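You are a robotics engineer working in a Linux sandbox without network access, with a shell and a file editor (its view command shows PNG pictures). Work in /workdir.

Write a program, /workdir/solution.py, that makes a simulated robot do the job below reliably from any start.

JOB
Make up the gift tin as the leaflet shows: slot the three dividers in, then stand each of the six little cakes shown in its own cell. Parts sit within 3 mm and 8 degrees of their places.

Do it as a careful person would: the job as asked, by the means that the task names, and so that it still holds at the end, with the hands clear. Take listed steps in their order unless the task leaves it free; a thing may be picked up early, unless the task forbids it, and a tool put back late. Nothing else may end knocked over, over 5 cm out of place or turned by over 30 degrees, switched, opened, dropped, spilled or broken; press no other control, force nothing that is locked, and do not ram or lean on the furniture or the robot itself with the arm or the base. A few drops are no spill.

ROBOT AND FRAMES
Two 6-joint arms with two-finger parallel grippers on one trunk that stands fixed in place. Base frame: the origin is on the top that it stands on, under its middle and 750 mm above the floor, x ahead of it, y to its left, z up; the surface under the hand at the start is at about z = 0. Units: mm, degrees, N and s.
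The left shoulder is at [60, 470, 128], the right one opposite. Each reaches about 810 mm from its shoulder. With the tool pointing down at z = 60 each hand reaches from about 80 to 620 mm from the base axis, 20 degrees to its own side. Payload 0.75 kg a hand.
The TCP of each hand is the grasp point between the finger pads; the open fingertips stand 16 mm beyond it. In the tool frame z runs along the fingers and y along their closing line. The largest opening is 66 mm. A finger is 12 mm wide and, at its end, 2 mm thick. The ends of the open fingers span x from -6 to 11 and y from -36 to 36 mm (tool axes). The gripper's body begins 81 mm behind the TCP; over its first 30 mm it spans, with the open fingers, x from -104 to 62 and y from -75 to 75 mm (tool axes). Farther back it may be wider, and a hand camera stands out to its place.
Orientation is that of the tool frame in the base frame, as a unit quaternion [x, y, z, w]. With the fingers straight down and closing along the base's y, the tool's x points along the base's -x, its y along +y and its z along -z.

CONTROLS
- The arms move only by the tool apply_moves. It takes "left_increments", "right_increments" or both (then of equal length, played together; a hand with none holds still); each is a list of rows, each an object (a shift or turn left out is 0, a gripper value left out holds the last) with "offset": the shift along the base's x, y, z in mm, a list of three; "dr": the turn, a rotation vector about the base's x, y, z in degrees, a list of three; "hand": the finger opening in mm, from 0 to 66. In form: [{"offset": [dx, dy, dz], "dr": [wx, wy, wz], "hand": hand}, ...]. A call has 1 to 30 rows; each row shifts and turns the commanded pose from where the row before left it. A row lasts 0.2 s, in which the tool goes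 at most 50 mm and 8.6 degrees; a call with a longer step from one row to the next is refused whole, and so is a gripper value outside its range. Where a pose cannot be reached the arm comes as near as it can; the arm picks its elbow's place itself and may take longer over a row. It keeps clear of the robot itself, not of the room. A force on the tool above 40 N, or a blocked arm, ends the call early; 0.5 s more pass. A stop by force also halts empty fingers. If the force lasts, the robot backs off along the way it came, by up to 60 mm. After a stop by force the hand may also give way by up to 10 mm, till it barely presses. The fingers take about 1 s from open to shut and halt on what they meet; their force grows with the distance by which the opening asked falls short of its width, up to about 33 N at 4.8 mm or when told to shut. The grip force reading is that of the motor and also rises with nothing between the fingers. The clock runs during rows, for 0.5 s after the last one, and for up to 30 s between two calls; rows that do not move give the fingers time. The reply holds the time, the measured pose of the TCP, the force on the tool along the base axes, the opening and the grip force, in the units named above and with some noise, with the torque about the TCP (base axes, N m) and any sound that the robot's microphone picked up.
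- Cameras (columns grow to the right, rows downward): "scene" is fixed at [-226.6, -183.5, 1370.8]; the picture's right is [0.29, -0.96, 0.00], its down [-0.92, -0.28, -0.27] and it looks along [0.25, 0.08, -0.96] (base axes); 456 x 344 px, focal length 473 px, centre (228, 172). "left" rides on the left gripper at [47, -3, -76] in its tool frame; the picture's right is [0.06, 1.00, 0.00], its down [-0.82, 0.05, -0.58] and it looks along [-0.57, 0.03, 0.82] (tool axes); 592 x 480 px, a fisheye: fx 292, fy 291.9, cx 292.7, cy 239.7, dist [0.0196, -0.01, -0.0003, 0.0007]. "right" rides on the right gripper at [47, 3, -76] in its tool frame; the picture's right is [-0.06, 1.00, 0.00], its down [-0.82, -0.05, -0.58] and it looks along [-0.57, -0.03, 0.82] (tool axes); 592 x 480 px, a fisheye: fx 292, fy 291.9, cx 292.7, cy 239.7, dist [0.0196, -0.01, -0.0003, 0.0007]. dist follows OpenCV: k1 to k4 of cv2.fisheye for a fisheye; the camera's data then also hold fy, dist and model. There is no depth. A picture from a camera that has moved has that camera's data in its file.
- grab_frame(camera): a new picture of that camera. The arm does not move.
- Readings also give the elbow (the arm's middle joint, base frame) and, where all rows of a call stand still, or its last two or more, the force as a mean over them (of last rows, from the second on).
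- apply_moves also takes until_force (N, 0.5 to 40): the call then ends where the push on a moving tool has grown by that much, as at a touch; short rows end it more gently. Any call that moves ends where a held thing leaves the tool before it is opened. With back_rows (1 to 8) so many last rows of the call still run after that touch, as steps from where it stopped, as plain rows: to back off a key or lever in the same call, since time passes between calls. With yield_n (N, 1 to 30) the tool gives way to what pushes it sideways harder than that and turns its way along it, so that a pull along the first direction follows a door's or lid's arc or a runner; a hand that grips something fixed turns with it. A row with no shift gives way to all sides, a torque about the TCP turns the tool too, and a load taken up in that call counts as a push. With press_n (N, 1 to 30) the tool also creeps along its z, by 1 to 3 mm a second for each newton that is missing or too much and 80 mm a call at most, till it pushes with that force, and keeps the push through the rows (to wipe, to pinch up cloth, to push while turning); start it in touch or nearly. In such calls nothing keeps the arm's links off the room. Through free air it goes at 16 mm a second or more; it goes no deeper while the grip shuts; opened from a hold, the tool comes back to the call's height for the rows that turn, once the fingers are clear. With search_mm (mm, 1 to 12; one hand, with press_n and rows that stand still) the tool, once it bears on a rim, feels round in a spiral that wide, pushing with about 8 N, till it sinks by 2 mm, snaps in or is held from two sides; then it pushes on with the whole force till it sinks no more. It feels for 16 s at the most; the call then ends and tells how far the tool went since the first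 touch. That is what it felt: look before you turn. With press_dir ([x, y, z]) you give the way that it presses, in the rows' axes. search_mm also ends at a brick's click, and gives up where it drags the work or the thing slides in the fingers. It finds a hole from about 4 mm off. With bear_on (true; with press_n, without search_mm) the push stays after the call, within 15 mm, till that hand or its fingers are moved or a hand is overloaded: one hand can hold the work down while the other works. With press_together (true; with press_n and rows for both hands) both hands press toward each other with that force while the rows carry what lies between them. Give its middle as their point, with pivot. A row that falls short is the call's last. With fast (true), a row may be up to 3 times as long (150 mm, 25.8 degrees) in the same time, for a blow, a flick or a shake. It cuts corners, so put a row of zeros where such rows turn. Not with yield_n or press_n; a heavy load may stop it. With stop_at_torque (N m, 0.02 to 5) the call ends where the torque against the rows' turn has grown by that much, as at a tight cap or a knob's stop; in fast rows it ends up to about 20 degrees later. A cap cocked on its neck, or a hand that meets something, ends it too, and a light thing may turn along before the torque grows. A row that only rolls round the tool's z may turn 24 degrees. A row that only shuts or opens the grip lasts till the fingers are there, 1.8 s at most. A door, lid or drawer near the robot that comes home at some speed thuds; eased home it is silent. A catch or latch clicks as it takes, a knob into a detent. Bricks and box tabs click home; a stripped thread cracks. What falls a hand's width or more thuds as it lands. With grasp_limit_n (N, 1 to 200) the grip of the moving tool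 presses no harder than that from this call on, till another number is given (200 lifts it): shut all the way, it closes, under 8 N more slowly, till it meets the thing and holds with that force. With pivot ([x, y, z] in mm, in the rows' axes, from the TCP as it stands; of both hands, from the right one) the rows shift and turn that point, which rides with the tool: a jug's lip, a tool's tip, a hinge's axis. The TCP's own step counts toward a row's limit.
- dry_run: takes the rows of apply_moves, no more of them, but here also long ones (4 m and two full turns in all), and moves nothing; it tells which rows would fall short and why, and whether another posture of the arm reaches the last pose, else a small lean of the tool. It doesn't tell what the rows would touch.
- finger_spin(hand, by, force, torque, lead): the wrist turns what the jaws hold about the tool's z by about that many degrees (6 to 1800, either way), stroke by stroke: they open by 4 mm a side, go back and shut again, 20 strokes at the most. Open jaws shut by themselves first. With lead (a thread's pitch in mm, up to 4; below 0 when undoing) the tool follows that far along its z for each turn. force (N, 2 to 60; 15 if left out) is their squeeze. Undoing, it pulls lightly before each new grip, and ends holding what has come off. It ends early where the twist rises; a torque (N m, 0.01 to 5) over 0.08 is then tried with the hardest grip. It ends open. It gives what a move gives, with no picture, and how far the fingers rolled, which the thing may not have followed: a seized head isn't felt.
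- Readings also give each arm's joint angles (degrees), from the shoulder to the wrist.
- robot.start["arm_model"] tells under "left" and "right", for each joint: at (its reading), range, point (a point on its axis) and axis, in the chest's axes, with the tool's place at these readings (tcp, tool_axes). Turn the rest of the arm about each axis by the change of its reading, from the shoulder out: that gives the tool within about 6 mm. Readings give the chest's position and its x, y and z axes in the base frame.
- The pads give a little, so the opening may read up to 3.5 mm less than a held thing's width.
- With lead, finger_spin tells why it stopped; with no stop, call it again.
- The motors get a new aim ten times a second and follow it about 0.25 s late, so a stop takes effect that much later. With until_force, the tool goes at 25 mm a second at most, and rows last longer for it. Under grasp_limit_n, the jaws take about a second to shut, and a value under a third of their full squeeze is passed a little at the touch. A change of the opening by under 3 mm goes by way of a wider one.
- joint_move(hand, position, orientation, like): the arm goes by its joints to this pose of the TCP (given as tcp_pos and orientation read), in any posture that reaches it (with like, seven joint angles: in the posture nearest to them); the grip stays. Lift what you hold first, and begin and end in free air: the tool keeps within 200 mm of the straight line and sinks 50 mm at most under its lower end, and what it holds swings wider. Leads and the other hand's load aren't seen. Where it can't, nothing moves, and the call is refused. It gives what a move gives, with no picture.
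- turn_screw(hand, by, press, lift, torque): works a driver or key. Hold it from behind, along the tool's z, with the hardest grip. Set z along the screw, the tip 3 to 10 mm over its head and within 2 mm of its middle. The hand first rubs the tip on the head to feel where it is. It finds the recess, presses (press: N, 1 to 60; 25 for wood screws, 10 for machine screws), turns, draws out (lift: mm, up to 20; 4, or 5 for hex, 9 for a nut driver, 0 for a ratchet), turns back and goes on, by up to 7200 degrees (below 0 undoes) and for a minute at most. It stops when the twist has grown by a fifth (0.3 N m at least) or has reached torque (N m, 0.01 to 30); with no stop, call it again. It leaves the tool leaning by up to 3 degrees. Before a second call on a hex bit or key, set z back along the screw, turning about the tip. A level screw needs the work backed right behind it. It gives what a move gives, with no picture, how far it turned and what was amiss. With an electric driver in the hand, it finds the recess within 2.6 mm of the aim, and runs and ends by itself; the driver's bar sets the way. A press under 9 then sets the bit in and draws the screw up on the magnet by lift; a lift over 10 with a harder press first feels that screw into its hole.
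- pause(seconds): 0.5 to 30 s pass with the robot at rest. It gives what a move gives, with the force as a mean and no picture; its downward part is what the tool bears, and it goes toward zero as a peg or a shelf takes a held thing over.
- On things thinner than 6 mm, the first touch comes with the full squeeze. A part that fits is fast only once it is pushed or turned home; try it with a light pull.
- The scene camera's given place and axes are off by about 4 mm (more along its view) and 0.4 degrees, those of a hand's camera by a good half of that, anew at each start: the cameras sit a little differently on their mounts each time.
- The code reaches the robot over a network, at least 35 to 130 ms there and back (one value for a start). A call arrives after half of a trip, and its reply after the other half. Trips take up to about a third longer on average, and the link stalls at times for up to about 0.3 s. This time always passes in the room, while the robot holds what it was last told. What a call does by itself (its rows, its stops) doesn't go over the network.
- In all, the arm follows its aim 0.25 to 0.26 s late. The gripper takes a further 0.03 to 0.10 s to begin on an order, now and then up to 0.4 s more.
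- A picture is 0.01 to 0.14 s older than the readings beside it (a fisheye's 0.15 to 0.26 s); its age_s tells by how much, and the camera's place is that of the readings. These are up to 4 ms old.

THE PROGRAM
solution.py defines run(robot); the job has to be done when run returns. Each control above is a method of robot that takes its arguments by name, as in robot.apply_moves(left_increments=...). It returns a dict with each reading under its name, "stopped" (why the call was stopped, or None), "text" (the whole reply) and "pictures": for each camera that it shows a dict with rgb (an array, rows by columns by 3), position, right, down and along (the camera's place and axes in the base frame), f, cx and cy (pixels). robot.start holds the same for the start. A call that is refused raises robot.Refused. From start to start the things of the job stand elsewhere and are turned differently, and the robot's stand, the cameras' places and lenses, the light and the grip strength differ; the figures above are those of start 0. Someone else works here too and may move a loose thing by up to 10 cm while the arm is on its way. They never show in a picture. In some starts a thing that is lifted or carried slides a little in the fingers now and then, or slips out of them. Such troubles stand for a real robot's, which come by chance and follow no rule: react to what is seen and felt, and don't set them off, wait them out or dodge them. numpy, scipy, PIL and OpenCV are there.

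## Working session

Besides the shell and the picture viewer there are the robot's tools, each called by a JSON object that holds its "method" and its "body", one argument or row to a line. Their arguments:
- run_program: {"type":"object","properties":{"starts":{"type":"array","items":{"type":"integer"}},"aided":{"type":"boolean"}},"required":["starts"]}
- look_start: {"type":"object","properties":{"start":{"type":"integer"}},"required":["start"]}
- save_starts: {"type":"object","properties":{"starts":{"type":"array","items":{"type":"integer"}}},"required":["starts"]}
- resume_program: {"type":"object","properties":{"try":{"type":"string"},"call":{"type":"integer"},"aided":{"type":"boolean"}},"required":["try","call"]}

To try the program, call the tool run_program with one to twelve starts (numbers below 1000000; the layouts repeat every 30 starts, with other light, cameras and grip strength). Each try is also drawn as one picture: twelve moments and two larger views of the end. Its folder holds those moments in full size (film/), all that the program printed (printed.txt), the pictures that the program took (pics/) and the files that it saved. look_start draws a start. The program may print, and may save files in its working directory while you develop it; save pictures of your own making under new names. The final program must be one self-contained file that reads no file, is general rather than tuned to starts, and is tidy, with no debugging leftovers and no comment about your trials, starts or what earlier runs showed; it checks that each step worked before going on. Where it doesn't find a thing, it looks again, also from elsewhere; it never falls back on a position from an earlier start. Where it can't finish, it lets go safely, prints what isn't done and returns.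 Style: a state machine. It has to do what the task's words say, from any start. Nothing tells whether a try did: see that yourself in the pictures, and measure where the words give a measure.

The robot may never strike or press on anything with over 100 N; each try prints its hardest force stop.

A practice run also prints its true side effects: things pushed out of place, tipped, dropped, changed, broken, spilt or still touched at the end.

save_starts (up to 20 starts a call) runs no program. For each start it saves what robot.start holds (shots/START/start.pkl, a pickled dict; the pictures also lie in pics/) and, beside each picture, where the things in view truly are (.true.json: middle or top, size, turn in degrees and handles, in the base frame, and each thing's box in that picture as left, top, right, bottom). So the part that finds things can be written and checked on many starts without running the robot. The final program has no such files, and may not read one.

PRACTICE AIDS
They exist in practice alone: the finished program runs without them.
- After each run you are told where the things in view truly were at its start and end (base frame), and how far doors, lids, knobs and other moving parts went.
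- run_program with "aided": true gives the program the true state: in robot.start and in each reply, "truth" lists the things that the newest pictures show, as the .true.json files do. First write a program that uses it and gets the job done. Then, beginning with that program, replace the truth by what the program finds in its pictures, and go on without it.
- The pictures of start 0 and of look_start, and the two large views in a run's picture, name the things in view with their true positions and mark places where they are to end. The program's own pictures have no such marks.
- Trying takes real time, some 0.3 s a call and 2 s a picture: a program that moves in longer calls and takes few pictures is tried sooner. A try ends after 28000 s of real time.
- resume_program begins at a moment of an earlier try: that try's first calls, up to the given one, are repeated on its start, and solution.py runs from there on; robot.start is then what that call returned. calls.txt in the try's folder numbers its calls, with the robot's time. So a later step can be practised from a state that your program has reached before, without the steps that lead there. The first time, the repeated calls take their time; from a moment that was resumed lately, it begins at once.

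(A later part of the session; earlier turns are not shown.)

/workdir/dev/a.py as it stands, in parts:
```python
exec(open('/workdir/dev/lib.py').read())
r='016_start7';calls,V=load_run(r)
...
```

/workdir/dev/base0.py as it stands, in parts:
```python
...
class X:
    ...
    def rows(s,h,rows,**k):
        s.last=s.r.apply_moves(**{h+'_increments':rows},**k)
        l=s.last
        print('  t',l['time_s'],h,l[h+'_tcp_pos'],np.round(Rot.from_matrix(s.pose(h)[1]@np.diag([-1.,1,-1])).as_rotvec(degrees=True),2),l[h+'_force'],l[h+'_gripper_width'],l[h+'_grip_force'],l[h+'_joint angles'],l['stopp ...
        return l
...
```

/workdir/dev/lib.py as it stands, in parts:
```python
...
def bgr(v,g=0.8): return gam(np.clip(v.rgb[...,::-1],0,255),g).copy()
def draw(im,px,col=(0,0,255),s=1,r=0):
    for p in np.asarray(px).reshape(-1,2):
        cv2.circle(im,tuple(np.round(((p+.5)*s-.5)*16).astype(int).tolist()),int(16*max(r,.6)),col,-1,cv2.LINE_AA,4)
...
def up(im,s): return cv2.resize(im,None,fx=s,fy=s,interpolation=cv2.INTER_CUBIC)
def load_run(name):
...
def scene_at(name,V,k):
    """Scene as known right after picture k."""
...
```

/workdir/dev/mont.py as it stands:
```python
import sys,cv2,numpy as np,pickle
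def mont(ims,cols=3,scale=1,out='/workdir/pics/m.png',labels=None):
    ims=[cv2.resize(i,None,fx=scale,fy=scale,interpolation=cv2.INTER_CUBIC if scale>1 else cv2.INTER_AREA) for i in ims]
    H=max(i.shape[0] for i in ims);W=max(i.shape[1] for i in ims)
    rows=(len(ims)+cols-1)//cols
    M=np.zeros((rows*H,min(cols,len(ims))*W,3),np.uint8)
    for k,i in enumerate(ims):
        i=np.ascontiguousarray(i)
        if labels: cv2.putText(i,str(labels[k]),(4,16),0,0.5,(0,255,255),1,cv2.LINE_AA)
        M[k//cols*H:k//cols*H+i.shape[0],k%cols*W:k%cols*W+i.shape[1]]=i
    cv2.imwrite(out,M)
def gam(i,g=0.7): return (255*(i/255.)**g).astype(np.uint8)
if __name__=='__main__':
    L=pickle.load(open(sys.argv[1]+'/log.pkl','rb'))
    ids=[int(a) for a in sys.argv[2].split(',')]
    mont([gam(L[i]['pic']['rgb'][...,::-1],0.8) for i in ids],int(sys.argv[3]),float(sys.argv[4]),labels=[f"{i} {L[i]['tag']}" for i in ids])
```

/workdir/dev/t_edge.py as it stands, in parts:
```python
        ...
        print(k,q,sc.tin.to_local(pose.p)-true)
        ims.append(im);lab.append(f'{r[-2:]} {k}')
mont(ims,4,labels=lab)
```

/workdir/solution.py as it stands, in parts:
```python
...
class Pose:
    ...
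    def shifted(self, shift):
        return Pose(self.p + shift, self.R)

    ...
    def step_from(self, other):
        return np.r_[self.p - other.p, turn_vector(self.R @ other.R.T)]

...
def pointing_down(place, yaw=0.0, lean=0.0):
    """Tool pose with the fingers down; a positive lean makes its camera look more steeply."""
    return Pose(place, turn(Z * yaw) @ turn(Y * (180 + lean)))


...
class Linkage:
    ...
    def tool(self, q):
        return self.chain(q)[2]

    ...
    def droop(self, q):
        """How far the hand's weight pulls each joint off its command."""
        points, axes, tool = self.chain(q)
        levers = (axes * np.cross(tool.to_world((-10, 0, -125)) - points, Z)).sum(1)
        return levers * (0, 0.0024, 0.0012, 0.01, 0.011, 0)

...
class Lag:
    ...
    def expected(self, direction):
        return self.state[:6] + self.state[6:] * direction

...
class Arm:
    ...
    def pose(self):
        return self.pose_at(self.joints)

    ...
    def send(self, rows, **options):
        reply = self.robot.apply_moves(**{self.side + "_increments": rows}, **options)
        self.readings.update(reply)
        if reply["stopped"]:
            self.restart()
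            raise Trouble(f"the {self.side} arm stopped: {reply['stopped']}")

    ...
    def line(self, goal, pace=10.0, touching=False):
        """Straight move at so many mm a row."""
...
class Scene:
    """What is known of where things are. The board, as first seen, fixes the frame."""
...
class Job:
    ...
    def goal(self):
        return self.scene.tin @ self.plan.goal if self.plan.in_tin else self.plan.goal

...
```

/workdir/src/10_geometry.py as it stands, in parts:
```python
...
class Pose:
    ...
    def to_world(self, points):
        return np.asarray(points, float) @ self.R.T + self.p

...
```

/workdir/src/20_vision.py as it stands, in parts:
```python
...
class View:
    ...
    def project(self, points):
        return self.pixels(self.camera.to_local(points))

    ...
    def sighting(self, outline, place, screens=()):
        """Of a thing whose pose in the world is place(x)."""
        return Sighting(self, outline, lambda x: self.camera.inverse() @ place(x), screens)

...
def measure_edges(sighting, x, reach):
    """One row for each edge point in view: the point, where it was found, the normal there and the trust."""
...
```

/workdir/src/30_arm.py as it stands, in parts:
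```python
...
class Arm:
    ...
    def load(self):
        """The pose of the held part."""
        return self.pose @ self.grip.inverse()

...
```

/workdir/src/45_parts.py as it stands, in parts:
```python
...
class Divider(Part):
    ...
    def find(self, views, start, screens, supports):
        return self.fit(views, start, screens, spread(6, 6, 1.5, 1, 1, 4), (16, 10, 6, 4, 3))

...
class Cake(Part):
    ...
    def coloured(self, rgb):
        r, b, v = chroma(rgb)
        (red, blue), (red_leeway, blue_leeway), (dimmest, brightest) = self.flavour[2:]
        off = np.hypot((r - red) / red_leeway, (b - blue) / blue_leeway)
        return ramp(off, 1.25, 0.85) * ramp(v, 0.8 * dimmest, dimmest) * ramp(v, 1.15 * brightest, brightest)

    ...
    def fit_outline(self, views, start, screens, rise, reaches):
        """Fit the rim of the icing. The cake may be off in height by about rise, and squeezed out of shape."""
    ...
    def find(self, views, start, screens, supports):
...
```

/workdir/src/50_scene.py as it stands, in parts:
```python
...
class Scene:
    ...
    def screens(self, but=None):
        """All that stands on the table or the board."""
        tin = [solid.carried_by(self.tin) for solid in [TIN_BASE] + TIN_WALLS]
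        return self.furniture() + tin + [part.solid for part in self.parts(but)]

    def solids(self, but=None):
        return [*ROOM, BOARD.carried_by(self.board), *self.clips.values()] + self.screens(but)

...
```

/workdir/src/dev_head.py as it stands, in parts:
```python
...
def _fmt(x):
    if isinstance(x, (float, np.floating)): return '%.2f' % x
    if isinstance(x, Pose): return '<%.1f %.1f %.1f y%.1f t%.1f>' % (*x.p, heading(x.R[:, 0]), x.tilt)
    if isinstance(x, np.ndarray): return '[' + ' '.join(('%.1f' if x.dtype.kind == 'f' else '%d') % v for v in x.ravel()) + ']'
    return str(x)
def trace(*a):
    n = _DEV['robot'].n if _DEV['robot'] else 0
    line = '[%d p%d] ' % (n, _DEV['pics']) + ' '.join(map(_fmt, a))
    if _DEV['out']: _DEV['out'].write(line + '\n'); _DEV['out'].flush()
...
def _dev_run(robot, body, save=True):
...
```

```bash
cd /workdir && cat > dev/calls.py <<'E'
import pickle,sys,numpy as np
np.set_printoptions(precision=1,suppress=True,linewidth=200)
r,a,b=sys.argv[1],int(sys.argv[2]),int(sys.argv[3])
calls,_=pickle.load(open(f'/workdir/runs/{r}/calls.pkl','rb'));last={}
for i,(n,k,rep) in enumerate(calls[:b+1]):
    if n!='apply_moves' or not isinstance(rep,dict): continue
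    side='left' if 'left_increments' in k else 'right';rows=k[side+'_increments'];p=np.array(rep[side+'_tcp_pos']);q=np.delete(rep[side+'_joint angles'],2)
    if i>=a: print(i,side[0],len(rows),'cmd',np.sum([x.get('offset',[0,0,0]) for x in rows],0),rows[0].get('hand',''),'moved',p-last[side][0],'dq',q-last[side][1],'F',np.array(rep[side+'_force']),'w',rep[side+'_gripper_width'],rep[side+'_grip_force'])
    last[side]=p,q
E
python dev/calls.py 022_start0 186 228; grep -h GRIP runs/022_start[389]/trace.txt runs/016_start7/trace.txt| cut -d' ' -f4-8 | tr '\n' ';'
```

```text
186 r 2 cmd [0 0 0] 52.0 moved [ 0.6 -0.7 -0.4] dq [-0.2 -0.1  0.2  0.1  0.  -0.4] F [-0.3  6.   0. ] w 52.0 0.0
187 r 11 cmd [-33.2  -3.7 -38.5]  moved [-30.   -3.9 -35.3] dq [11.2  1.4  6.2 -5.7 -8.6 56.5] F [1.3 0.  1.5] w 52.0 0.1
188 r 3 cmd [ -2.3   0.7 -13. ]  moved [ -2.    1.4 -13. ] dq [ 0.4  1.6  1.6  0.2 -3.7  0. ] F [1.2 0.6 4.1] w 52.0 0.1
190 r 7 cmd [  1.1   0.2 -32. ]  moved [ -1.4  -0.2 -32.1] dq [ 0.   4.8  3.2  0.3 -8.1 -0.8] F [0.2 0.3 3.5] w 52.0 0.2
191 r 2 cmd [0 0 0] 0.0 moved [-0.1 -1.8 -1.1] dq [ 0.   0.2  0.1  0.1  0.2 -0.5] F [-0.7 -1.3  2.4] w 29.1 2.3
192 r 7 cmd [ 0.2  3.9 49.7]  moved [-0.3  0.7 45.1] dq [ 0.  -6.8 -4.3  0.2 10.7 -0.1] F [ 0.4 -0.3 -5.1] w 29.1 2.4
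193 r 14 cmd [140.  259.9   3.7]  moved [137.8 259.9  -1.5] dq [-12.6  50.6 -68.7  -0.6  17.8  80.9] F [ -4.1 -12.6  -0.9] w 29.1 2.6
195 r 2 cmd [-7.9  5.5 -5.1]  moved [-2.1  4.3 -4.1] dq [ 0.1  1.2 -1.1  0.7  0.3  1.2] F [ -3.5 -12.6  -0.5] w 29.1 2.6
196 r 4 cmd [  0.2  -3.2 -30.9]  moved [ -0.9   0.6 -25.4] dq [ 0.3  1.4  2.3 -0.6 -4.1  0. ] F [2.5 1.3 2.9] w 29.1 2.8
197 r 2 cmd [ 5.6 -2.6 -1.4]  moved [ 0.4 -1.7 -3.7] dq [-0.1  0.4  0.1  0.2  0.2  0. ] F [-2.8 -6.2  0.6] w 29.1 2.4
198 r 2 cmd [1.8 1.  7.9]  moved [ 0.6 -0.4  0. ] dq [-0.1  0.   0.   0.   0.1  0. ] F [ 0.5  0.4 -1.4] w 29.1 2.3
199 r 2 cmd [-2.4  1.2  2. ]  moved [0.4 0.9 0.2] dq [ 0.   0.   0.  -0.1 -0.3  0. ] F [ 2.2  6.6 -2.4] w 29.1 2.7
201 r 2 cmd [-1.2 -0.7  1.5]  moved [-0.4 -1.6  0.1] dq [0.  0.  0.  0.  0.5 0.3] F [-0.1 -0.4 -3.5] w 29.1 3.4
202 r 2 cmd [-0.1  0.9  1. ]  moved [0.4 2.1 0.4] dq [ 0.  -0.1  0.   0.1 -0.5 -0.3] F [ 4.6 15.  -1.5] w 29.1 2.2
203 r 2 cmd [ 0.1 -0.8  0.6]  moved [-0.7 -2.4  0.2] dq [0.  0.  0.  0.  0.7 0.3] F [ 0.  -0.7 -3.9] w 29.1 2.8
204 r 2 cmd [0.2 0.8 0.7]  moved [0.1 0.9 0.3] dq [ 0.   0.   0.   0.  -0.3 -0.1] F [ 0.8  3.5 -4.3] w 29.1 3.3
206 r 2 cmd [-0.1  0.  -1.2]  moved [0.4 0.  0.3] dq [ 0.   0.  -0.1 -0.1  0.1  0.3] F [ 2.   2.3 -3.3] w 29.1 3.0
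207 r 4 cmd [ -0.7  -1.2 -16.2]  moved [ 0.5  2.3 -4.4] dq [ 0.   0.2  0.5  0.  -1.4 -0.3] F [1.2 2.6 2.1] w 29.1 2.3
209 r 2 cmd [ 1.4  5.  20.6]  moved [ 0.1 -0.2  4.1] dq [ 0.  -0.2 -0.5  0.   0.7  0.2] F [ 0.1  1.1 -5.4] w 29.1 2.9
210 r 2 cmd [-1.3 -4.1 -4.3]  moved [-0.7 -0.5  0.7] dq [ 0.  -0.1  0.2  0.2  0.1  0.2] F [ 4.  13.7 -1.6] w 29.1 2.3
211 r 4 cmd [  0.3  -1.4 -16.4]  moved [ 0.4  0.1 -3.2] dq [ 0.   0.3  0.1 -0.2 -0.4 -0.3] F [0.2 0.3 2.5] w 29.1 2.8
213 r 2 cmd [-4.1  1.2 17.6]  moved [-1.9 -2.1  1.6] dq [ 0.2 -0.2 -0.1  0.   0.9  0.2] F [ 2.9  8.7 -4.3] w 29.1 2.8
214 r 2 cmd [ 6.1 -1.3  0.7]  moved [0.8 0.8 1.7] dq [-0.1 -0.3  0.3  0.1 -0.5 -0.2] F [ 2.6 12.  -2.2] w 29.1 2.1
215 r 4 cmd [ -3.1  -0.7 -16. ]  moved [ 0.2  0.7 -2.2] dq [ 0.   0.   0.4  0.  -0.7  0.2] F [1.5 1.9 3.5] w 29.1 3.0
217 r 2 cmd [-2.2  4.8 21. ]  moved [-0.2  0.   4.3] dq [ 0.   0.  -0.9 -0.1  1.1 -0.3] F [ 0.2  0.  -5.7] w 29.1 2.2
218 r 2 cmd [ 1.4 -3.9 -3.7]  moved [-0.5  0.3  0.5] dq [ 0.  -0.1  0.   0.2  0.   0. ] F [ 3.5 12.8 -3.7] w 29.1 2.6
219 r 2 cmd [ 0.5 -0.8 -0.3]  moved [ 0.5 -1.8 -0.4] dq [ 0.  -0.1  0.4 -0.3  0.   0. ] F [ 3.4 12.  -1.9] w 29.1 2.5
220 r 4 cmd [ -1.1  -1.2 -16.3]  moved [ 0.   0.4 -2.6] dq [ 0.   0.   0.5  0.  -0.9  0. ] F [0.6 0.8 2.9] w 29.1 2.3
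222 r 2 cmd [-2.5  4.4 21.5]  moved [-2.  -0.6  4.6] dq [ 0.2 -0.3 -0.4  0.2  1.1 -0.3] F [ 1.9  5.8 -3.8] w 29.1 2.5
223 r 4 cmd [  5.1  -6.1 -20. ]  moved [ 0.1 -0.1 -4. ] dq [-0.1  0.   0.8  0.  -1.1  0. ] F [-0.4 -0.1  3.1] w 29.1 2.9
225 r 2 cmd [0 0 0] 39.0 moved [ 0.4 -1.  -2.3] dq [ 0.   0.2  0.  -0.1  0.1  0. ] F [-2.7 -7.1  0.9] w 39.2 0.1
226 r 7 cmd [-1.6  2.9 46.5]  moved [ 0.3  0.1 32.8] dq [ 0.  -1.8 -3.3  0.   5.3  0.1] F [-1.1  1.1 -5.6] w 39.2 0.0
227 r 2 cmd [0 0 0] 66.0 moved [0.1 0.2 1.6] dq [ 0.  -0.1  0.   0.1  0.   0. ] F [ 2.1  6.2 -3.7] w 66.0 0.0
228 r 23 cmd [  75.9 -475.5   90.6]  moved [  77.2 -470.   109.2] dq [-66.6 -59.3  53.9  -0.3   4.8 -22. ] F [6.  1.5 2.4] w 66.0 0.0
CHOOSE_GRIP long divider;1.40 23.70 [-0.4 -0.4 1.2;CHOOSE_GRIP short divider;1.40 23.50 [0.5 -0.0 0.9;CHOOSE_GRIP short divider;1.40 23.50 [1.1 -0.3 1.5;CHOOSE_GRIP pink fondant;29.80 3.50 [-1.1 0.9 1.4;CHOOSE_GRIP chocolate truffle;33.00 4.70 [-0.1 0.3 1.5;CHOOSE_GRIP green macaron;32.80 5.30 [-0.6 2.1 2.5;CHOOSE_GRIP lemon fondant;29.80 1.90 [0.7 1.3 1.5;CHOOSE_GRIP raspberry dome;32.00 3.10 [0.5 -0.6 0.7;CHOOSE_GRIP long divider;1.20 32.50 [-0.2 -0.6 1.2;CHOOSE_GRIP short divider;1.20 32.90 [0.3 -0.4 1.6;CHOOSE_GRIP short divider;1.20 33.40 [1.8 0.2 0.3;CHOOSE_GRIP short divider;1.20 33.60 [-0.2 -0.0 0.8;CHOOSE_GRIP pink fondant;27.50 7.40 [-0.9 0.2 0.1;CHOOSE_GRIP chocolate truffle;32.80 4.70 [0.3 -2.5 -1.4;CHOOSE_GRIP chocolate truffle;32.80 4.10 [-1.9 1.1 1.7;CHOOSE_GRIP green macaron;33.10 3.60 [-0.2 -0.3 1.6;CHOOSE_GRIP lemon fondant;27.50 1.80 [2.6 -0.6 2.1;CHOOSE_GRIP raspberry dome;30.20 4.10 [-0.7 1.2 0.1;CHOOSE_GRIP raspberry dome;31.60 3.40 [0.3 -0.3 0.7;CHOOSE_GRIP coconut ball;33.30 2.60 [0.6 1.1 1.4;CHOOSE_GRIP coconut ball;33.10 4.30 [0.0 0.6 1.9;CHOOSE_GRIP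 coconut ball;32.80 2.70 [-0.4 -0.3 0.5;CHOOSE_GRIP long divider;1.30 25.90 [0.8 -0.4 -0.4;CHOOSE_GRIP short divider;1.30 26.10 [-0.5 0.5 1.1;CHOOSE_GRIP short divider;1.30 26.20 [0.6 0.1 1.4;CHOOSE_GRIP pink fondant;29.40 2.40 [-0.1 0.0 0.3;CHOOSE_GRIP chocolate truffle;32.50 5.00 [0.9 1.9 1.1;CHOOSE_GRIP chocolate truffle;33.00 3.60 [0.5 -0.2 1.2;CHOOSE_GRIP green macaron;32.30 2.60 [0.9 -0.0 -0.3;CHOOSE_GRIP green macaron;33.00 5.50 [0.7 -0.4 0.8;CHOOSE_GRIP lemon fondant;29.40 2.70 [0.3 0.6 0.3;CHOOSE_GRIP raspberry dome;31.90 3.40 [0.1 0.2 0.9;CHOOSE_GRIP coconut ball;33.00 6.20 [0.6 2.3 1.5;CHOOSE_GRIP long divider;1.40 21.50 [-0.1 -0.6 0.3;CHOOSE_GRIP short divider;1.40 20.40 [0.2 0.0 0.0;CHOOSE_GRIP short divider;1.40 20.80 [-1.1 0.3 -0.5;CHOOSE_GRIP pink fondant;29.10 3.30 [0.8 1.3 0.2;CHOOSE_GRIP chocolate truffle;32.50 4.70 [1.3 0.6 1.7;CHOOSE_GRIP green macaron;31.60 2.90 [0.2 0.0 -2.9;CHOOSE_GRIP green macaron;32.80 4.90 [0.4 -0.4 1.4;CHOOSE_GRIP green macaron;32.80 3.90 [-0.5 -0.2 -0.2;CHOOSE_GRIP lemon fondant;29.10 3.00 [0.1 0.1 2.4;CHOOSE_GRIP lemon fondant;24.40 2.80 [0.0 0.6 -0.5;CHOOSE_GRIP raspberry dome;31.90 3.70 [0.1 0.8 1.7;CHOOSE_GRIP raspberry dome;31.60 3.10 [-0.3 1.3 1.5;CHOOSE_GRIP raspberry dome;30.00 3.70 [-0.7 0.3 -0.5;CHOOSE_GRIP raspberry dome;31.60 4.00 [-0.9 -1.2 0.5;CHOOSE_GRIP coconut ball;33.00 4.80 [-0.5 0.3 0.3;CHOOSE_GRIP coconut ball;32.80 5.20 [0.2 0.2 1.1;CHOOSE_GRIP coconut ball;32.80 4.80 [-0.9 1.1 0.8;
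```

```bash
cd /workdir && cat src/exp2.py; cat > src/exp4.py <<'E'
def _exp(robot):
    scene=Scene(robot);arm=scene.arms[1];scene.arms[0].line(scene.arms[0].home,40)
    def watch(tag,goal):
        out=[_fmt(arm.pose.p-goal.p)]
        for t in (.5,.5,1,2,4):
            arm.readings.update(robot.pause(seconds=t));out.append(_fmt(arm.pose.p-goal.p))
        trace(tag,*out)
    for p,yaw in (((220,14,120),45),((90,-240,120),135),((300,-150,120),0)):
        base=pointing_down(p,yaw);arm.line(base.shifted(Z*30),30);watch('far',base.shifted(Z*30))
        for unload in (0,1):
            for dz,pace in ((0,6),(-5,2),(0,10),(-5,2),(30,6)):
                g=base.shifted(Z*dz);arm.line(g,pace)
                if unload:
                    trace('   before',arm.pose.p-g.p)
                    q=arm.joints;t=arm.linkage.tool(q+arm.linkage.droop(q)+arm.lag.expected(0));s=t.step_from(arm.command);arm.command=t
                    arm.send([{'offset':s[:3].tolist(),'dr':s[3:].tolist()}])
                watch(f'u{unload} dz{dz}',g)
def run(robot): _dev_run(robot,_exp,False)
E
cat src/[1-9]*.py src/dev_head.py src/exp4.py > solution.py
```

```text
def body(robot):
    sc=Scene(robot);L,R=sc.arms
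    for a in sc.arms:
        a.line(a.home,40);trace('mount',a.find_mount(a.photograph()),a.mount)
    v=sc.overview();trace(sc.find_board(v),sc.find_tin(v),sc.board,sc.tin);c=sc.board.p
    def at(a,p,yaw=0,lean=0):
        a.line(pointing_down(p,yaw,lean),40);v=sc.look(a)[0];a.gain=v.gain
    at(L,c+(0,120,190),-70);at(L,c+(0,215,200),-60,20);at(L,c+(20,280,170),-20,20);L.line(L.home,40)
    at(R,c+(0,-120,190),70);at(R,c+(0,-200,200),60,20);at(R,c+(40,-100,170),0,-35);at(R,c+(60,0,170),0,-50);at(R,c+(60,0,200),0,20)
    at(R,(120,-100,200),60,10);at(R,(40,-130,190),90,0);at(R,(60,-150,120),90,0);at(R,(110,-150,100),90,-25);at(R,(130,-220,100),30,0);at(R,(150,-230,120),120,-25)
    R.line(R.home,40)
def run(robot): _dev_run(robot,body)
```

{"method": "run_program", "body": {
  "starts": [0],
  "aided": true
}}

```text
start 0: the program ran to its end; ended at 440 s after 214 calls; force stops 0; side effects: none; picture: runs/023_start0/film.png
truly, at the start (base frame, mm): long divider middle [190.0, 120.0, 21.0], turned -180.0 degrees; short divider middle [190.0, 170.0, 21.0], turned -180.0 degrees; short divider middle [190.0, 220.0, 21.0], turned -180.0 degrees; pink fondant cake middle [91.0, -248.0, 24.0], turned 2.0 degrees; chocolate truffle middle [35.0, -137.0, 18.0], turned 28.0 degrees; green macaron middle [262.0, -256.0, 23.0], turned 81.0 degrees; lemon fondant cake middle [262.0, -322.0, 24.0], turned 90.0 degrees; raspberry dome middle [194.0, -193.0, 24.0], turned 165.0 degrees; coconut ball middle [188.0, -253.0, 25.0], turned -17.0 degrees; gift tin leaflet middle [451.0, -47.0, 133.0], turned -95.0 degrees; gift tin middle [190.0, -45.0, 22.0], turned -90.0 degrees; blue pastry board middle [190.0, -45.0, 9.0], turned -90.0 degrees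; apricot dome middle [262.0, -190.0, 24.0], turned 72.0 degrees; purple macaron middle [118.0, -190.0, 23.0], turned 90.0 degrees
truly, at the end (base frame, mm): long divider middle [190.0, 120.0, 21.0], turned -180.0 degrees; short divider middle [190.0, 170.0, 21.0], turned -180.0 degrees; short divider middle [190.0, 220.0, 21.0], turned -180.0 degrees; pink fondant cake middle [91.0, -248.0, 24.0], turned 2.0 degrees; chocolate truffle middle [35.0, -137.0, 18.0], turned 28.0 degrees; green macaron middle [262.0, -256.0, 23.0], turned 81.0 degrees; lemon fondant cake middle [262.0, -322.0, 24.0], turned 90.0 degrees; raspberry dome middle [194.0, -193.0, 24.0], turned 165.0 degrees; coconut ball middle [188.0, -253.0, 25.0], turned -17.0 degrees; apricot dome middle [262.0, -190.0, 24.0], turned 72.0 degrees; gift tin leaflet middle [451.0, -47.0, 133.0], turned -95.0 degrees; gift tin middle [190.0, -45.0, 22.0], turned -90.0 degrees; blue pastry board middle [190.0, -45.0, 9.0], turned -90.0 degrees; purple macaron middle [118.0, -190.0, 23.0], turned 90.0 degrees
```

```bash
cd /workdir && grep -v TEXT runs/023_start0/trace.txt | cut -d' ' -f3-
```

```text
far [-1.6 -0.8 -0.0] [-1.5 -0.7 0.0] [-1.5 -0.6 0.1] [-1.5 -0.4 0.1] [-1.3 -0.1 0.4] [-1.3 0.2 0.4]
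u0 dz0 [1.7 0.3 -2.3] [1.8 0.2 -2.5] [1.9 0.2 -2.7] [1.9 0.1 -2.8] [2.0 0.0 -3.1] [2.3 -0.2 -3.8]
u0 dz-5 [1.3 -0.0 -1.0] [1.2 -0.0 -0.9] [1.1 -0.1 -0.8] [0.9 -0.1 -0.7] [0.9 -0.2 -0.3] [0.5 -0.2 0.2]
u0 dz0 [0.8 -0.1 0.1] [0.8 0.1 0.6] [0.7 0.2 1.2] [0.7 0.4 1.7] [0.6 0.6 2.5] [0.4 0.8 3.7]
u0 dz-5 [-0.9 -1.7 -2.3] [-0.9 -1.5 -2.4] [-0.9 -1.4 -2.3] [-1.0 -1.2 -2.3] [-1.3 -0.8 -2.2] [-1.5 -0.5 -2.3]
u0 dz30 [0.6 0.5 1.9] [0.7 0.5 2.4] [0.8 0.6 2.7] [0.9 0.6 3.2] [1.1 0.8 4.2] [1.7 1.0 5.5]
   before [0.4 1.0 1.4]
u1 dz0 [0.3 0.7 1.4] [0.3 0.9 1.5] [0.3 0.9 1.6] [0.4 1.0 1.7] [0.4 1.2 1.9] [0.4 1.1 2.0]
   before [0.1 -0.1 -0.2]
u1 dz-5 [0.2 0.1 -0.3] [0.2 0.1 -0.3] [0.1 0.1 -0.3] [0.1 0.1 -0.3] [0.1 0.1 -0.3] [0.0 -0.0 -0.2]
   before [-0.1 -0.6 -0.8]
u1 dz0 [0.0 -0.1 -0.6] [0.0 -0.1 -0.6] [0.0 -0.2 -0.7] [0.0 -0.3 -0.7] [-0.1 -0.4 -0.7] [-0.2 -0.5 -0.7]
   before [-0.4 -0.6 -0.7]
u1 dz-5 [-0.1 -0.1 -0.6] [-0.1 -0.2 -0.6] [-0.1 -0.3 -0.6] [-0.2 -0.4 -0.7] [-0.2 -0.5 -0.7] [-0.4 -0.7 -0.7]
   before [-0.1 0.0 0.3]
u1 dz30 [-0.3 -0.3 0.4] [-0.3 -0.3 0.5] [-0.3 -0.2 0.6] [-0.3 -0.1 0.8] [0.0 0.1 1.0] [-0.1 0.2 1.2]
far [0.4 -2.2 1.1] [0.4 -2.3 1.0] [0.3 -2.5 0.9] [0.2 -2.7 0.8] [0.1 -2.7 0.6] [0.0 -3.1 0.4]
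u0 dz0 [0.9 1.6 -2.5] [0.9 1.5 -2.7] [0.8 1.4 -2.8] [0.8 1.2 -3.0] [0.8 0.7 -4.4] [0.9 0.5 -4.6]
u0 dz-5 [0.0 0.4 1.3] [-0.1 0.3 1.2] [-0.2 0.2 1.1] [-0.3 -0.0 1.0] [-0.4 -0.3 1.2] [-0.7 -0.6 1.0]
u0 dz0 [0.6 0.2 1.6] [0.6 0.3 1.9] [0.7 0.4 2.1] [1.0 0.5 2.4] [1.1 0.8 2.8] [1.3 1.2 3.4]
u0 dz-5 [-0.9 -0.1 -1.6] [-1.0 -0.3 -1.8] [-1.0 -0.4 -1.9] [-1.1 -0.6 -2.1] [-1.2 -0.7 -2.4] [-1.4 -1.0 -2.8]
u0 dz30 [0.1 0.0 -0.4] [0.2 0.1 -0.2] [0.0 0.1 0.1] [0.1 0.3 0.4] [0.3 0.6 0.8] [0.8 1.0 2.2]
   before [-0.6 0.2 -1.4]
u1 dz0 [-0.5 0.5 -1.8] [-0.5 0.5 -1.7] [-0.4 0.5 -1.7] [-0.4 0.5 -1.7] [-0.4 0.6 -1.6] [-0.3 0.7 -1.6]
   before [0.3 0.1 -0.7]
u1 dz-5 [0.3 0.1 -0.8] [0.3 0.1 -0.7] [0.3 0.1 -0.7] [0.3 0.1 -0.6] [0.4 0.2 -0.5] [0.4 0.2 -0.4]
   before [0.0 -1.4 1.1]
u1 dz0 [0.0 -0.6 1.6] [0.0 -0.6 1.6] [-0.1 -0.6 1.6] [-0.1 -0.6 1.6] [-0.0 -0.6 1.6] [-0.1 -0.7 1.6]
   before [-0.4 -0.6 -0.8]
u1 dz-5 [-0.3 -0.4 -1.0] [-0.3 -0.4 -1.0] [-0.3 -0.3 -0.9] [-0.3 -0.3 -0.9] [-0.3 -0.3 -0.8] [-0.3 -0.3 -0.7]
   before [-0.6 -0.0 1.0]
u1 dz30 [-0.7 0.6 1.1] [-0.7 0.6 1.1] [-0.7 0.6 1.1] [-0.7 0.6 1.0] [-0.7 0.5 1.0] [-0.7 0.5 1.0]
far [-0.3 1.5 -0.1] [-0.1 1.5 -0.0] [0.1 1.6 0.1] [0.5 1.6 0.2] [0.8 1.7 0.4] [1.1 1.8 0.6]
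u0 dz0 [0.3 -0.0 0.7] [0.2 0.0 0.5] [0.1 -0.1 0.3] [0.1 -0.2 -0.0] [-0.1 -0.3 -0.4] [-0.4 -0.4 -1.2]
u0 dz-5 [-0.5 -0.5 -0.3] [-0.5 -0.6 -0.6] [-0.6 -0.8 -0.8] [-0.7 -0.8 -1.1] [-0.8 -1.0 -1.6] [-0.6 -1.3 -2.1]
u0 dz0 [-0.7 -1.0 -2.1] [-0.6 -0.8 -1.8] [-0.5 -0.4 -1.5] [-0.5 -0.2 -1.1] [-0.5 0.2 -0.4] [-0.3 0.7 0.6]
u0 dz-5 [-0.5 -0.1 0.8] [-0.5 -0.2 0.6] [-0.5 -0.4 0.4] [-0.9 -0.9 -2.0] [-0.8 -0.9 -2.1] [-0.6 -1.0 -2.3]
u0 dz30 [0.8 0.2 -0.1] [0.8 0.4 0.2] [0.8 0.7 0.6] [0.9 0.9 1.0] [1.0 1.1 1.6] [0.8 1.5 2.2]
   before [0.2 1.2 0.5]
u1 dz0 [0.2 1.7 0.5] [0.2 1.7 0.5] [0.2 1.7 0.5] [0.3 1.7 0.6] [0.5 1.8 0.7] [0.6 1.8 0.8]
   before [0.1 -0.2 -1.3]
u1 dz-5 [-0.4 -0.3 -1.4] [-0.4 -0.3 -1.3] [-0.3 -0.2 -1.2] [-0.2 -0.2 -1.1] [-0.1 -0.1 -1.0] [0.0 -0.0 -0.9]
   before [-0.3 -0.5 -1.1]
u1 dz0 [-0.6 -0.2 -1.0] [-0.6 -0.2 -0.9] [-0.6 -0.2 -0.9] [-0.6 -0.2 -0.9] [-0.6 -0.3 -0.8] [-0.6 -0.3 -0.6]
   before [0.0 -0.6 -0.3]
u1 dz-5 [-0.6 -1.4 -0.1] [-0.6 -1.3 -0.0] [-0.5 -1.2 0.1] [-0.4 -1.2 0.3] [-0.4 -0.7 0.4] [-0.2 -0.6 0.7]
   before [0.7 0.8 0.0]
u1 dz30 [0.5 1.0 0.1] [0.5 1.1 0.3] [0.6 1.2 0.4] [0.7 1.3 0.5] [1.0 1.6 0.6] [1.1 1.7 0.8]
real 191.80 cpu 1.11
```

```bash
cd /workdir && grep -E "PLAN|GRIP |TROUBLE|MISFIT|stand|HELD" runs/022_start3/trace.txt | tail -18 | cut -c1-190 | uniq -f2; grep "\] stand" runs/022_start3/trace.txt; echo; grep -E "PLAN|MISFIT|SEATED|FINAL|DIPPED" runs/022_start8/trace.txt | cut -c1-170
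```

```text
[268 p79] HELD lemon fondant 29.80
[277 p81] MISFIT lemon fondant 0.62 <0.4 -0.4 -0.0 y1.5 t0.0>
[282 p83] MISFIT raspberry dome 236.38 <-223.2 -76.8 -11.9 y-0.2 t0.0>
[282 p83] STATE CHOOSE_GRIP raspberry dome
[282 p83] PLAN right <-65.6 -70.9 28.0 y-165.0 t165.0> 52 <157.4 6.7 39.9 y-134.8 t165.0> <157.4 6.7 28.0 y30.2 t0.0>
[289 p84] GRIP 32.00 3.10 [0.5 -0.6 0.7 0.0 -0.1 0.1]
[290 p84] TROUBLE no free way for the right arm
[302 p85] HELD raspberry dome 32.00
[309 p85] TROUBLE no free way for the right arm
[20 p9] stand [-3.1 4.0] [0 14 26 0 14 28] [0 14 28 0 14 28]

[31 p13] MISFIT long divider 117.15 <164.7 0.0 -4.5 y90.4 t0.8>
[31 p13] PLAN right <241.6 72.5 39.5 y0.2 t179.2> 28 <244.2 -88.8 44.0 y-90.2 t180.0> <244.2 -91.9 25.0 y89.8 t0.0>
[63 p21] DIPPED 1.67 [1.2 -0.9 15.4 -0.5 -0.3 0.3]
[74 p23] MISFIT long divider 1.16 <0.6 0.1 -1.3 y0.0 t0.0>
[80 p25] MISFIT short divider 245.57 <0.2 245.4 -5.6 y-179.9 t0.5>
[80 p25] PLAN left <225.8 123.8 38.4 y179.9 t179.5> 28 <224.9 -62.8 44.0 y179.8 t180.0> <243.8 -62.9 25.0 y179.8 t0.0>
[104 p32] DIPPED 1.72 [1.2 -0.3 16.2 0.2 0.3 -0.2]
[114 p34] MISFIT short divider 58.33 <0.9 58.2 -0.5 y179.9 t0.0>
[114 p34] PLAN right <269.7 -64.0 43.5 y179.7 t180.0> 28 <268.7 -122.1 44.0 y179.9 t180.0> <243.6 -122.1 25.0 y179.9 t0.0>
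[134 p41] DIPPED 1.34 [1.2 0.1 15.8 0.1 0.0 0.1]
[144 p43] MISFIT short divider 2.32 <-0.7 1.7 -0.2 y-179.5 t0.0>
[150 p45] MISFIT short divider 239.42 <1.2 239.2 -5.3 y-179.8 t0.1>
[150 p45] PLAN left <270.1 173.7 38.6 y179.9 t179.9> 28 <217.5 -65.3 44.0 y-0.3 t180.0> <242.6 -65.5 25.0 y-0.3 t0.0>
[172 p52] DIPPED 0.89 [0.8 -0.5 14.8 -0.5 -0.1 0.0]
[183 p54] MISFIT short divider 1.02 <0.8 -0.3 -0.7 y0.1 t0.0>
[188 p56] MISFIT pink fondant 247.88 <-47.5 -243.2 -4.1 y13.4 t0.0>
[188 p56] PLAN right <225.9 -274.6 30.4 y-121.8 t180.0> 52 <274.5 -31.9 34.5 y-135.1 t180.0> <272.3 -34.1 28.0 y-0.1 t0.0>
[211 p60] SEATED [-0.2 0.1 -0.1 -0.2 -0.1 -0.5] 0.20
[216 p61] MISFIT pink fondant 1.82 <-1.5 -1.1 0.0 y0.6 t0.0>
[220 p63] MISFIT chocolate truffle 211.82 <-187.1 -98.6 -11.2 y1.5 t103.8>
[220 p63] PLAN right <75.8 -191.9 24.4 y4.5 t145.0> 52 <75.9 -171.1 27.9 y180.0 t125.0> <83.6 -171.1 18.8 y0.8 t13.8>
[238 p66] SEATED [-0.6 -1.3 -0.7 -0.0 -0.1 -0.0] 48.08
[245 p68] MISFIT chocolate truffle 207.89 <-190.9 -81.5 -12.1 y0.0 t0.0>
[245 p68] PLAN right <83.7 -172.5 27.4 y-150.0 t180.0> 52 <269.7 -90.5 39.5 y-45.0 t180.0> <271.9 -92.7 28.0 y105.0 t0.0>
[265 p72] SEATED [0.4 -0.6 -0.0 0.1 -0.1 0.1] 0.67
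[270 p73] MISFIT chocolate truffle 1.47 <0.5 -1.4 -0.1 y0.1 t0.0>
[274 p75] MISFIT green macaron 167.77 <78.4 -148.3 -3.7 y0.0 t0.0>
[274 p75] PLAN right <352.3 -298.5 35.8 y-135.0 t180.0> 52 <274.1 -150.1 39.5 y-135.0 t180.0> <271.9 -152.3 28.0 y-0.0 t0.0>
[290 p79] SEATED [-0.7 0.3 -0.1 0.2 -0.0 0.1] 0.79
[295 p80] MISFIT green macaron 0.68 <-0.7 0.1 0.0 y-0.1 t0.0>
[299 p82] MISFIT lemon fondant 350.62 <101.2 -335.7 -4.2 y-0.1 t0.0>
[299 p82] PLAN right <317.7 -371.8 30.3 y135.0 t180.0> 52 <211.5 -31.9 34.5 y-44.9 t180.0> <213.7 -34.1 28.0 y-179.9 t0.0>
[318 p86] SEATED [0.2 -2.5 -0.1 0.1 -0.1 -0.9] 2.47
[322 p87] SEATED [0.2 -0.4 -0.0 0.1 -0.1 -0.6] 0.47
[327 p88] MISFIT lemon fondant 0.85 <0.1 -0.2 -0.1 y2.3 t0.0>
[331 p90] MISFIT raspberry dome 237.95 <-114.1 -208.7 -7.5 y-0.3 t16.6>
[331 p90] PLAN right <99.8 -297.3 30.8 y-90.7 t165.0> 52 <244.8 -268.9 35.9 y-120.0 t180.0> <243.3 -271.6 24.4 y-29.3 t1.6>
[346 p92] SEATED [1.7 0.4 -0.5 0.3 -0.0 -0.2] 46.10
[353 p94] MISFIT raspberry dome 181.33 <35.6 -177.8 -3.7 y-0.4 t0.0>
[353 p94] PLAN right <251.6 -269.6 35.8 y-135.0 t180.0> 52 <214.6 -92.1 39.5 y-134.6 t180.0> <212.4 -94.3 28.0 y0.4 t0.0>
[369 p98] SEATED [0.0 -0.8 0.0 -0.2 0.1 -0.0] 0.76
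[374 p99] MISFIT raspberry dome 1.40 <-1.1 -0.9 -0.1 y-0.4 t0.0>
[378 p101] MISFIT coconut ball 218.22 <29.2 -216.2 -4.1 y-0.4 t0.0>
[378 p101] PLAN right <246.2 -367.8 35.4 y-150.0 t180.0> 52 <210.6 -151.2 39.5 y-44.6 t180.0> <212.8 -153.4 28.0 y105.4 t0.0>
[395 p105] SEATED [0.8 -0.2 -0.0 0.1 -0.0 -0.1] 0.85
[400 p106] MISFIT coconut ball 5.38 <-5.4 -0.2 0.1 y-0.4 t0.0>
[400 p106] PLAN right <210.6 -153.7 39.6 y180.0 t180.0> 39 <210.6 -151.3 39.5 y-44.6 t180.0> <212.8 -153.5 28.0 y135.4 t0.0>
[419 p111] SEATED [0.8 -0.8 -0.0 -0.1 0.0 0.3] 1.12
[422 p112] SEATED [0.0 0.1 -0.0 -0.1 -0.1 -0.0] 0.14
[427 p113] MISFIT coconut ball 5.78 <-5.7 0.7 0.0 y-0.3 t0.0>
[427 p113] PLAN right <210.6 -151.9 39.5 y180.0 t180.0> 39 <211.1 -150.4 39.5 y-44.7 t180.0> <213.3 -152.6 28.0 y135.3 t0.0>
[449 p118] SEATED [-0.6 -0.5 -0.0 -0.2 0.3 -0.2] 0.79
[456 p120] MISFIT coconut ball 1.63 <-1.6 0.1 0.1 y-0.4 t0.0>
[456 p120] STATE FINAL_CHECK coconut ball
[458 p121] FINAL long divider 0.95
[458 p121] FINAL short divider 2.32
[458 p121] FINAL short divider 1.02
[458 p121] FINAL pink fondant 1.85
[458 p121] FINAL chocolate truffle 1.95
[458 p121] FINAL green macaron 0.51
[458 p121] FINAL lemon fondant 1.34
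[458 p121] FINAL raspberry dome 1.38
[458 p121] FINAL coconut ball 1.14
```

```bash
cd /workdir && sed -n '/^\[395 /,/^\[400 p106\] MISFIT/p;/^\[422 /,/^\[427 p113\] MISFIT/p' runs/022_start8/trace.txt | grep -E "TRUE|look|cocon" | cut -c1-150; python dev/calls.py 022_start8 392 399; python dev/calls.py 022_start8 420 426; python dev/calls.py 022_start3 286 304
```

```text
[395 p105]    TRUE coconut ball [210 -156 29] -156 0
[395 p105] look r [-0.0 0.0 -0.0 -0.1 -0.1 -0.2 -0.0 0.0 0.0] [21 91] [25 120]
[395 p105] STANDS coconut ball 33.30
[395 p105]  track coconut ball <213.4 -153.5 28.0 y105.2 t0.1> [0.4 -0.4 1.0 0.0 0.0 -0.0] 1.90
[395 p105] STATE RELEASE coconut ball
[398 p105] STATE FIND coconut ball
[400 p106] look r [0.2 -0.2 0.1 -0.0 0.1 -0.3 -0.0 0.0 0.0] [29 168] [46 203]
[400 p106]   cake coconut ball 1 0.878/0 0.832/17 0.812/63 0.822/48 0.811/31 0.839/57
[400 p106]  locate coconut ball <212.5 -153.3 28.0 y105.3 t0.0> -> <207.5 -153.7 28.1 y0.0 t0.0> 1.25
[400 p106] STATE CHECK_FIT coconut ball
[400 p106] MISFIT coconut ball 5.38 <-5.4 -0.2 0.1 y-0.4 t0.0>
[422 p112]    TRUE coconut ball [209 -156 29] -20 0
[422 p112] look r [-0.0 0.1 0.0 0.0 -0.2 0.0 0.0 0.0 -0.0] [20 89] [24 115]
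[422 p112] STANDS coconut ball 33.10
[422 p112]  track coconut ball <212.6 -153.0 28.0 y135.3 t0.1> [0.0 -0.1 0.0 0.0 -0.0 -0.0] 1.76
[422 p112] STATE RELEASE coconut ball
[425 p112] STATE FIND coconut ball
[427 p113]    TRUE long divider [238 -96 25] 91 0
[427 p113]    TRUE short divider [239 -126 25] -179 2
[427 p113]    TRUE chocolate truffle [269 -98 29] 57 0
[427 p113]    TRUE lemon fondant cake [208 -38 28] -87 0
[427 p113]    TRUE coconut ball [209 -155 29] -20 0
[427 p113]    TRUE gift tin [238 -96 22] -89 0
[427 p113] look r [0.7 0.5 0.0 -0.3 -0.3 -0.1 -0.0 0.0 0.0] [26 173] [46 203]
[427 p113]   cake coconut ball 1 0.887/0 0.839/17 0.830/60 0.813/49 0.809/28 0.854/60
[427 p113]  locate coconut ball <212.5 -153.1 28.0 y135.3 t0.0> -> <207.5 -151.9 28.0 y0.0 t0.0> 1.27
[427 p113] STATE CHECK_FIT coconut ball
[427 p113] MISFIT coconut ball 5.78 <-5.7 0.7 0.0 y-0.3 t0.0>
393 r 2 cmd [-2.3  1.  -0.8]  moved [-0.2  0.3 -0.8] dq [-0.1 -0.1  0.2  0.2 -0.4 -0.1] F [ 3.9  6.7 -1.5] w 33.3 2.9
394 r 4 cmd [ -2.4  -0.7 -11.5]  moved [ 0.4 -0.2 -4.6] dq [ 0.1  0.5  0.4 -0.2 -1.   0.3] F [0.4 0.5 4.2] w 33.3 2.9
396 r 2 cmd [0 0 0] 39.0 moved [0. 0. 0.] dq [0. 0. 0. 0. 0. 0.] F [ 0.2 -1.1 -0.1] w 39.4 0.1
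397 r 7 cmd [ 6.2  2.8 43.6]  moved [ 0.2 -0.7 34.4] dq [-0.1 -3.8 -2.5 -0.2  6.1  0.2] F [-1.1  1.2 -5.2] w 39.4 0.1
398 r 2 cmd [0 0 0] 66.0 moved [0.2 0.2 0.3] dq [ 0.   0.  -0.1  0.   0.   0. ] F [ 0.6  0.8 -4.9] w 66.1 0.0
399 r 5 cmd [-36.   20.5  54. ]  moved [-31.8  19.6  53.3] dq [ 11.3  -1.3  -8.9 -10.   13.4  -0.4] F [ 0.9 -0.1 -4.1] w 66.1 0.0
420 r 2 cmd [ 1.5  5.6 13.1]  moved [-0.2  0.4  3. ] dq [-0.1 -0.1 -0.6  0.1  0.9  0. ] F [ 0.9 -1.5 -5. ] w 33.1 4.1
421 r 4 cmd [ -2.3  -4.9 -13.8]  moved [-0.6  0.8 -3. ] dq [ 0.3  0.2  0.5 -0.2 -1.   0.5] F [ 1.2 -0.7  4.7] w 33.1 3.7
423 r 2 cmd [0 0 0] 39.0 moved [ 0.1 -0.1  0.1] dq [ 0.   0.   0.  -0.1  0.   0. ] F [1.6 1.7 0.6] w 39.1 0.1
424 r 7 cmd [ 5.4  2.4 44.1]  moved [ 0.  -1.  33.9] dq [-0.1 -3.8 -2.6  0.   6.2 -0.1] F [-0.5  0.6 -4.6] w 39.1 0.0
425 r 2 cmd [0 0 0] 66.0 moved [0.1 0.3 1.2] dq [ 0.  -0.1  0.   0.   0.   0. ] F [ 0.6  2.7 -4. ] w 66.1 0.0
426 r 5 cmd [-34.4  19.5  54.8]  moved [-30.1  19.7  53.3] dq [11.  -1.4 -8.9 -9.8 13.2 -0.7] F [ 0.8  2.3 -2.9] w 66.1 0.2
286 r 2 cmd [-2.2  3.9 13.1]  moved [0.5 0.4 1.1] dq [-0.2 -0.2  0.   0.2 -0.1 -0.2] F [-0.4  0.6 -5.1] w 51.8 0.0
288 r 7 cmd [ 10.7  -0.6 -42.3]  moved [  7.5   3.7 -29.8] dq [-1.1  2.8  2.2 -0.8 -5.3  0.5] F [-0.5  0.8  3.5] w 51.8 0.1
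289 r 2 cmd [0 0 0] 0.0 moved [ 0.3  0.2 -0.5] dq [ 0.   0.1  0.  -0.1 -0.1  0.3] F [-1.6  1.4  5.3] w 32.0 3.1
290 r 8 cmd [-4.2  3.9 62.5]  moved [-1.3  0.1 50.3] dq [ 0.  -4.7 -3.6  1.2  7.9 -2.7] F [ 0.  -1.  -5.4] w 32.0 3.4
291 r 2 cmd [ 0.5 -2.2 -6.6]  moved [0.3 0.5 0.3] dq [ 0.   0.   0.  -0.1 -0.1  0. ] F [ 0.3  1.5 -1.5] w 32.0 3.5
292 r 2 cmd [0.3 0.5 0.3]  moved [ 0.1  0.4 -0.1] dq [0. 0. 0. 0. 0. 0.] F [-0.2  0.8  0.2] w 32.0 3.5
293 r 2 cmd [ 0.1  0.4 -0.1]  moved [0.  0.  0.1] dq [0. 0. 0. 0. 0. 0.] F [ 0.1  1.3 -0.9] w 32.0 3.0
294 r 2 cmd [ 0.  -0.   0.1]  moved [0. 0. 0.] dq [0. 0. 0. 0. 0. 0.] F [0.1 0.7 0.7] w 32.0 3.3
295 r 2 cmd [0. 0. 0.]  moved [0. 0. 0.] dq [ 0.   0.  -0.1  0.   0.   0. ] F [0.6 0.5 0.2] w 32.0 3.3
296 r 2 cmd [-0.  0.  0.]  moved [0.  0.1 0. ] dq [0.  0.  0.  0.  0.  0.1] F [ 0.1  0.9 -0.1] w 32.0 2.9
297 r 2 cmd [-0.   0.1  0. ]  moved [0.  0.  0.1] dq [0. 0. 0. 0. 0. 0.] F [-0.9 -0.4 -0.1] w 32.0 3.4
298 r 2 cmd [0.  0.  0.1]  moved [0. 0. 0.] dq [0. 0. 0. 0. 0. 0.] F [ 0.3  0.3 -0.5] w 32.0 3.0
299 r 2 cmd [0. 0. 0.]  moved [0. 0. 0.] dq [0. 0. 0. 0. 0. 0.] F [-0.4  0.5  0.2] w 32.0 3.6
300 r 2 cmd [0. 0. 0.]  moved [0. 0. 0.] dq [0. 0. 0. 0. 0. 0.] F [-0.6  0.2  0.5] w 32.0 3.0
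301 r 3 cmd [-0.5 -4.9  3.7]  moved [-0.2 -2.7  1.4] dq [ 0.3 -0.4  0.4 -0.2  0.3  0.1] F [-3.6  9.2 -1.1] w 32.0 3.2
303 r 4 cmd [  1.4   0.2 -29.2]  moved [  0.9  -1.2 -20.5] dq [-0.1  1.6  1.8 -0.4 -3.3  1.1] F [-1.2  1.1  3.4] w 32.0 3.5
304 r 2 cmd [-2.4  4.1  4. ]  moved [-1.1  1.5  0. ] dq [ 0.   0.3 -0.4  0.2  0.2 -0.3] F [ 0.6 -3.5 -0.1] w 32.0 3.4
```

```bash
cd /workdir && cat > dev/t_top.py <<'E'
exec(open('/workdir/dev/lib.py').read())
ims=[];lab=[]
for a in sys.argv[1:]:
    r,name,ks=a.split(':');calls,V=load_run(r)
    for k in map(int,ks.split(',')):
        sc=scene_at(r,V,k);v=V[k];c=[c for c in sc.cakes if c.name.startswith(name)][0]
        q,pose=c.find([v],c.pose,sc.screens(c),sc.solids(c))
        s=4;o=v.project(c.pose.p).astype(int)-50;im=up(bgr(v,.7)[o[1]:o[1]+100,o[0]:o[0]+100],s)
        e=measure_edges(v.sighting(c.outline,lambda x:pose,sc.screens(c)),0,5)
        draw(im,v.project(pose.to_world(e[:,:3]))-o,(255,255,0),s,1);draw(im,e[e[:,7]>.3,3:5]-o,(0,255,0),s,1.5)
        print(k,q,_fmt(pose),_fmt(c.pose),c.fit_outline([v],c.pose,sc.screens(c),.2,(7,4,3))[0])
        ims+=[im,up(cv2.cvtColor((c.coloured(v.smooth)*255).astype(np.uint8),cv2.COLOR_GRAY2BGR)[o[1]:o[1]+100,o[0]:o[0]+100],s)];lab+=[f'{r[-2:]} {k}','']
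mont(ims,4,labels=lab)
E
python dev/t_top.py 022_start8:coco:106,113,120,121
```

```text
106 1.2543761934835453 <207.5 -153.7 28.1 y0.0 t0.0> <212.5 -153.3 28.0 y105.3 t0.0> 2.6470588235294117
113 1.266623911603663 <207.5 -151.9 28.0 y0.0 t0.0> <212.5 -153.1 28.0 y135.3 t0.0> 2.8104575163398695
120 1.1355317500677289 <213.8 -154.3 30.9 y164.7 t65.0> <207.1 -152.8 28.0 y0.0 t0.0> 1.9393939393939394
121 1.4311717487782158 <212.3 -152.7 28.0 y-0.0 t0.0> <211.9 -152.5 28.1 y-0.0 t0.0> 3.2098765432098766
```

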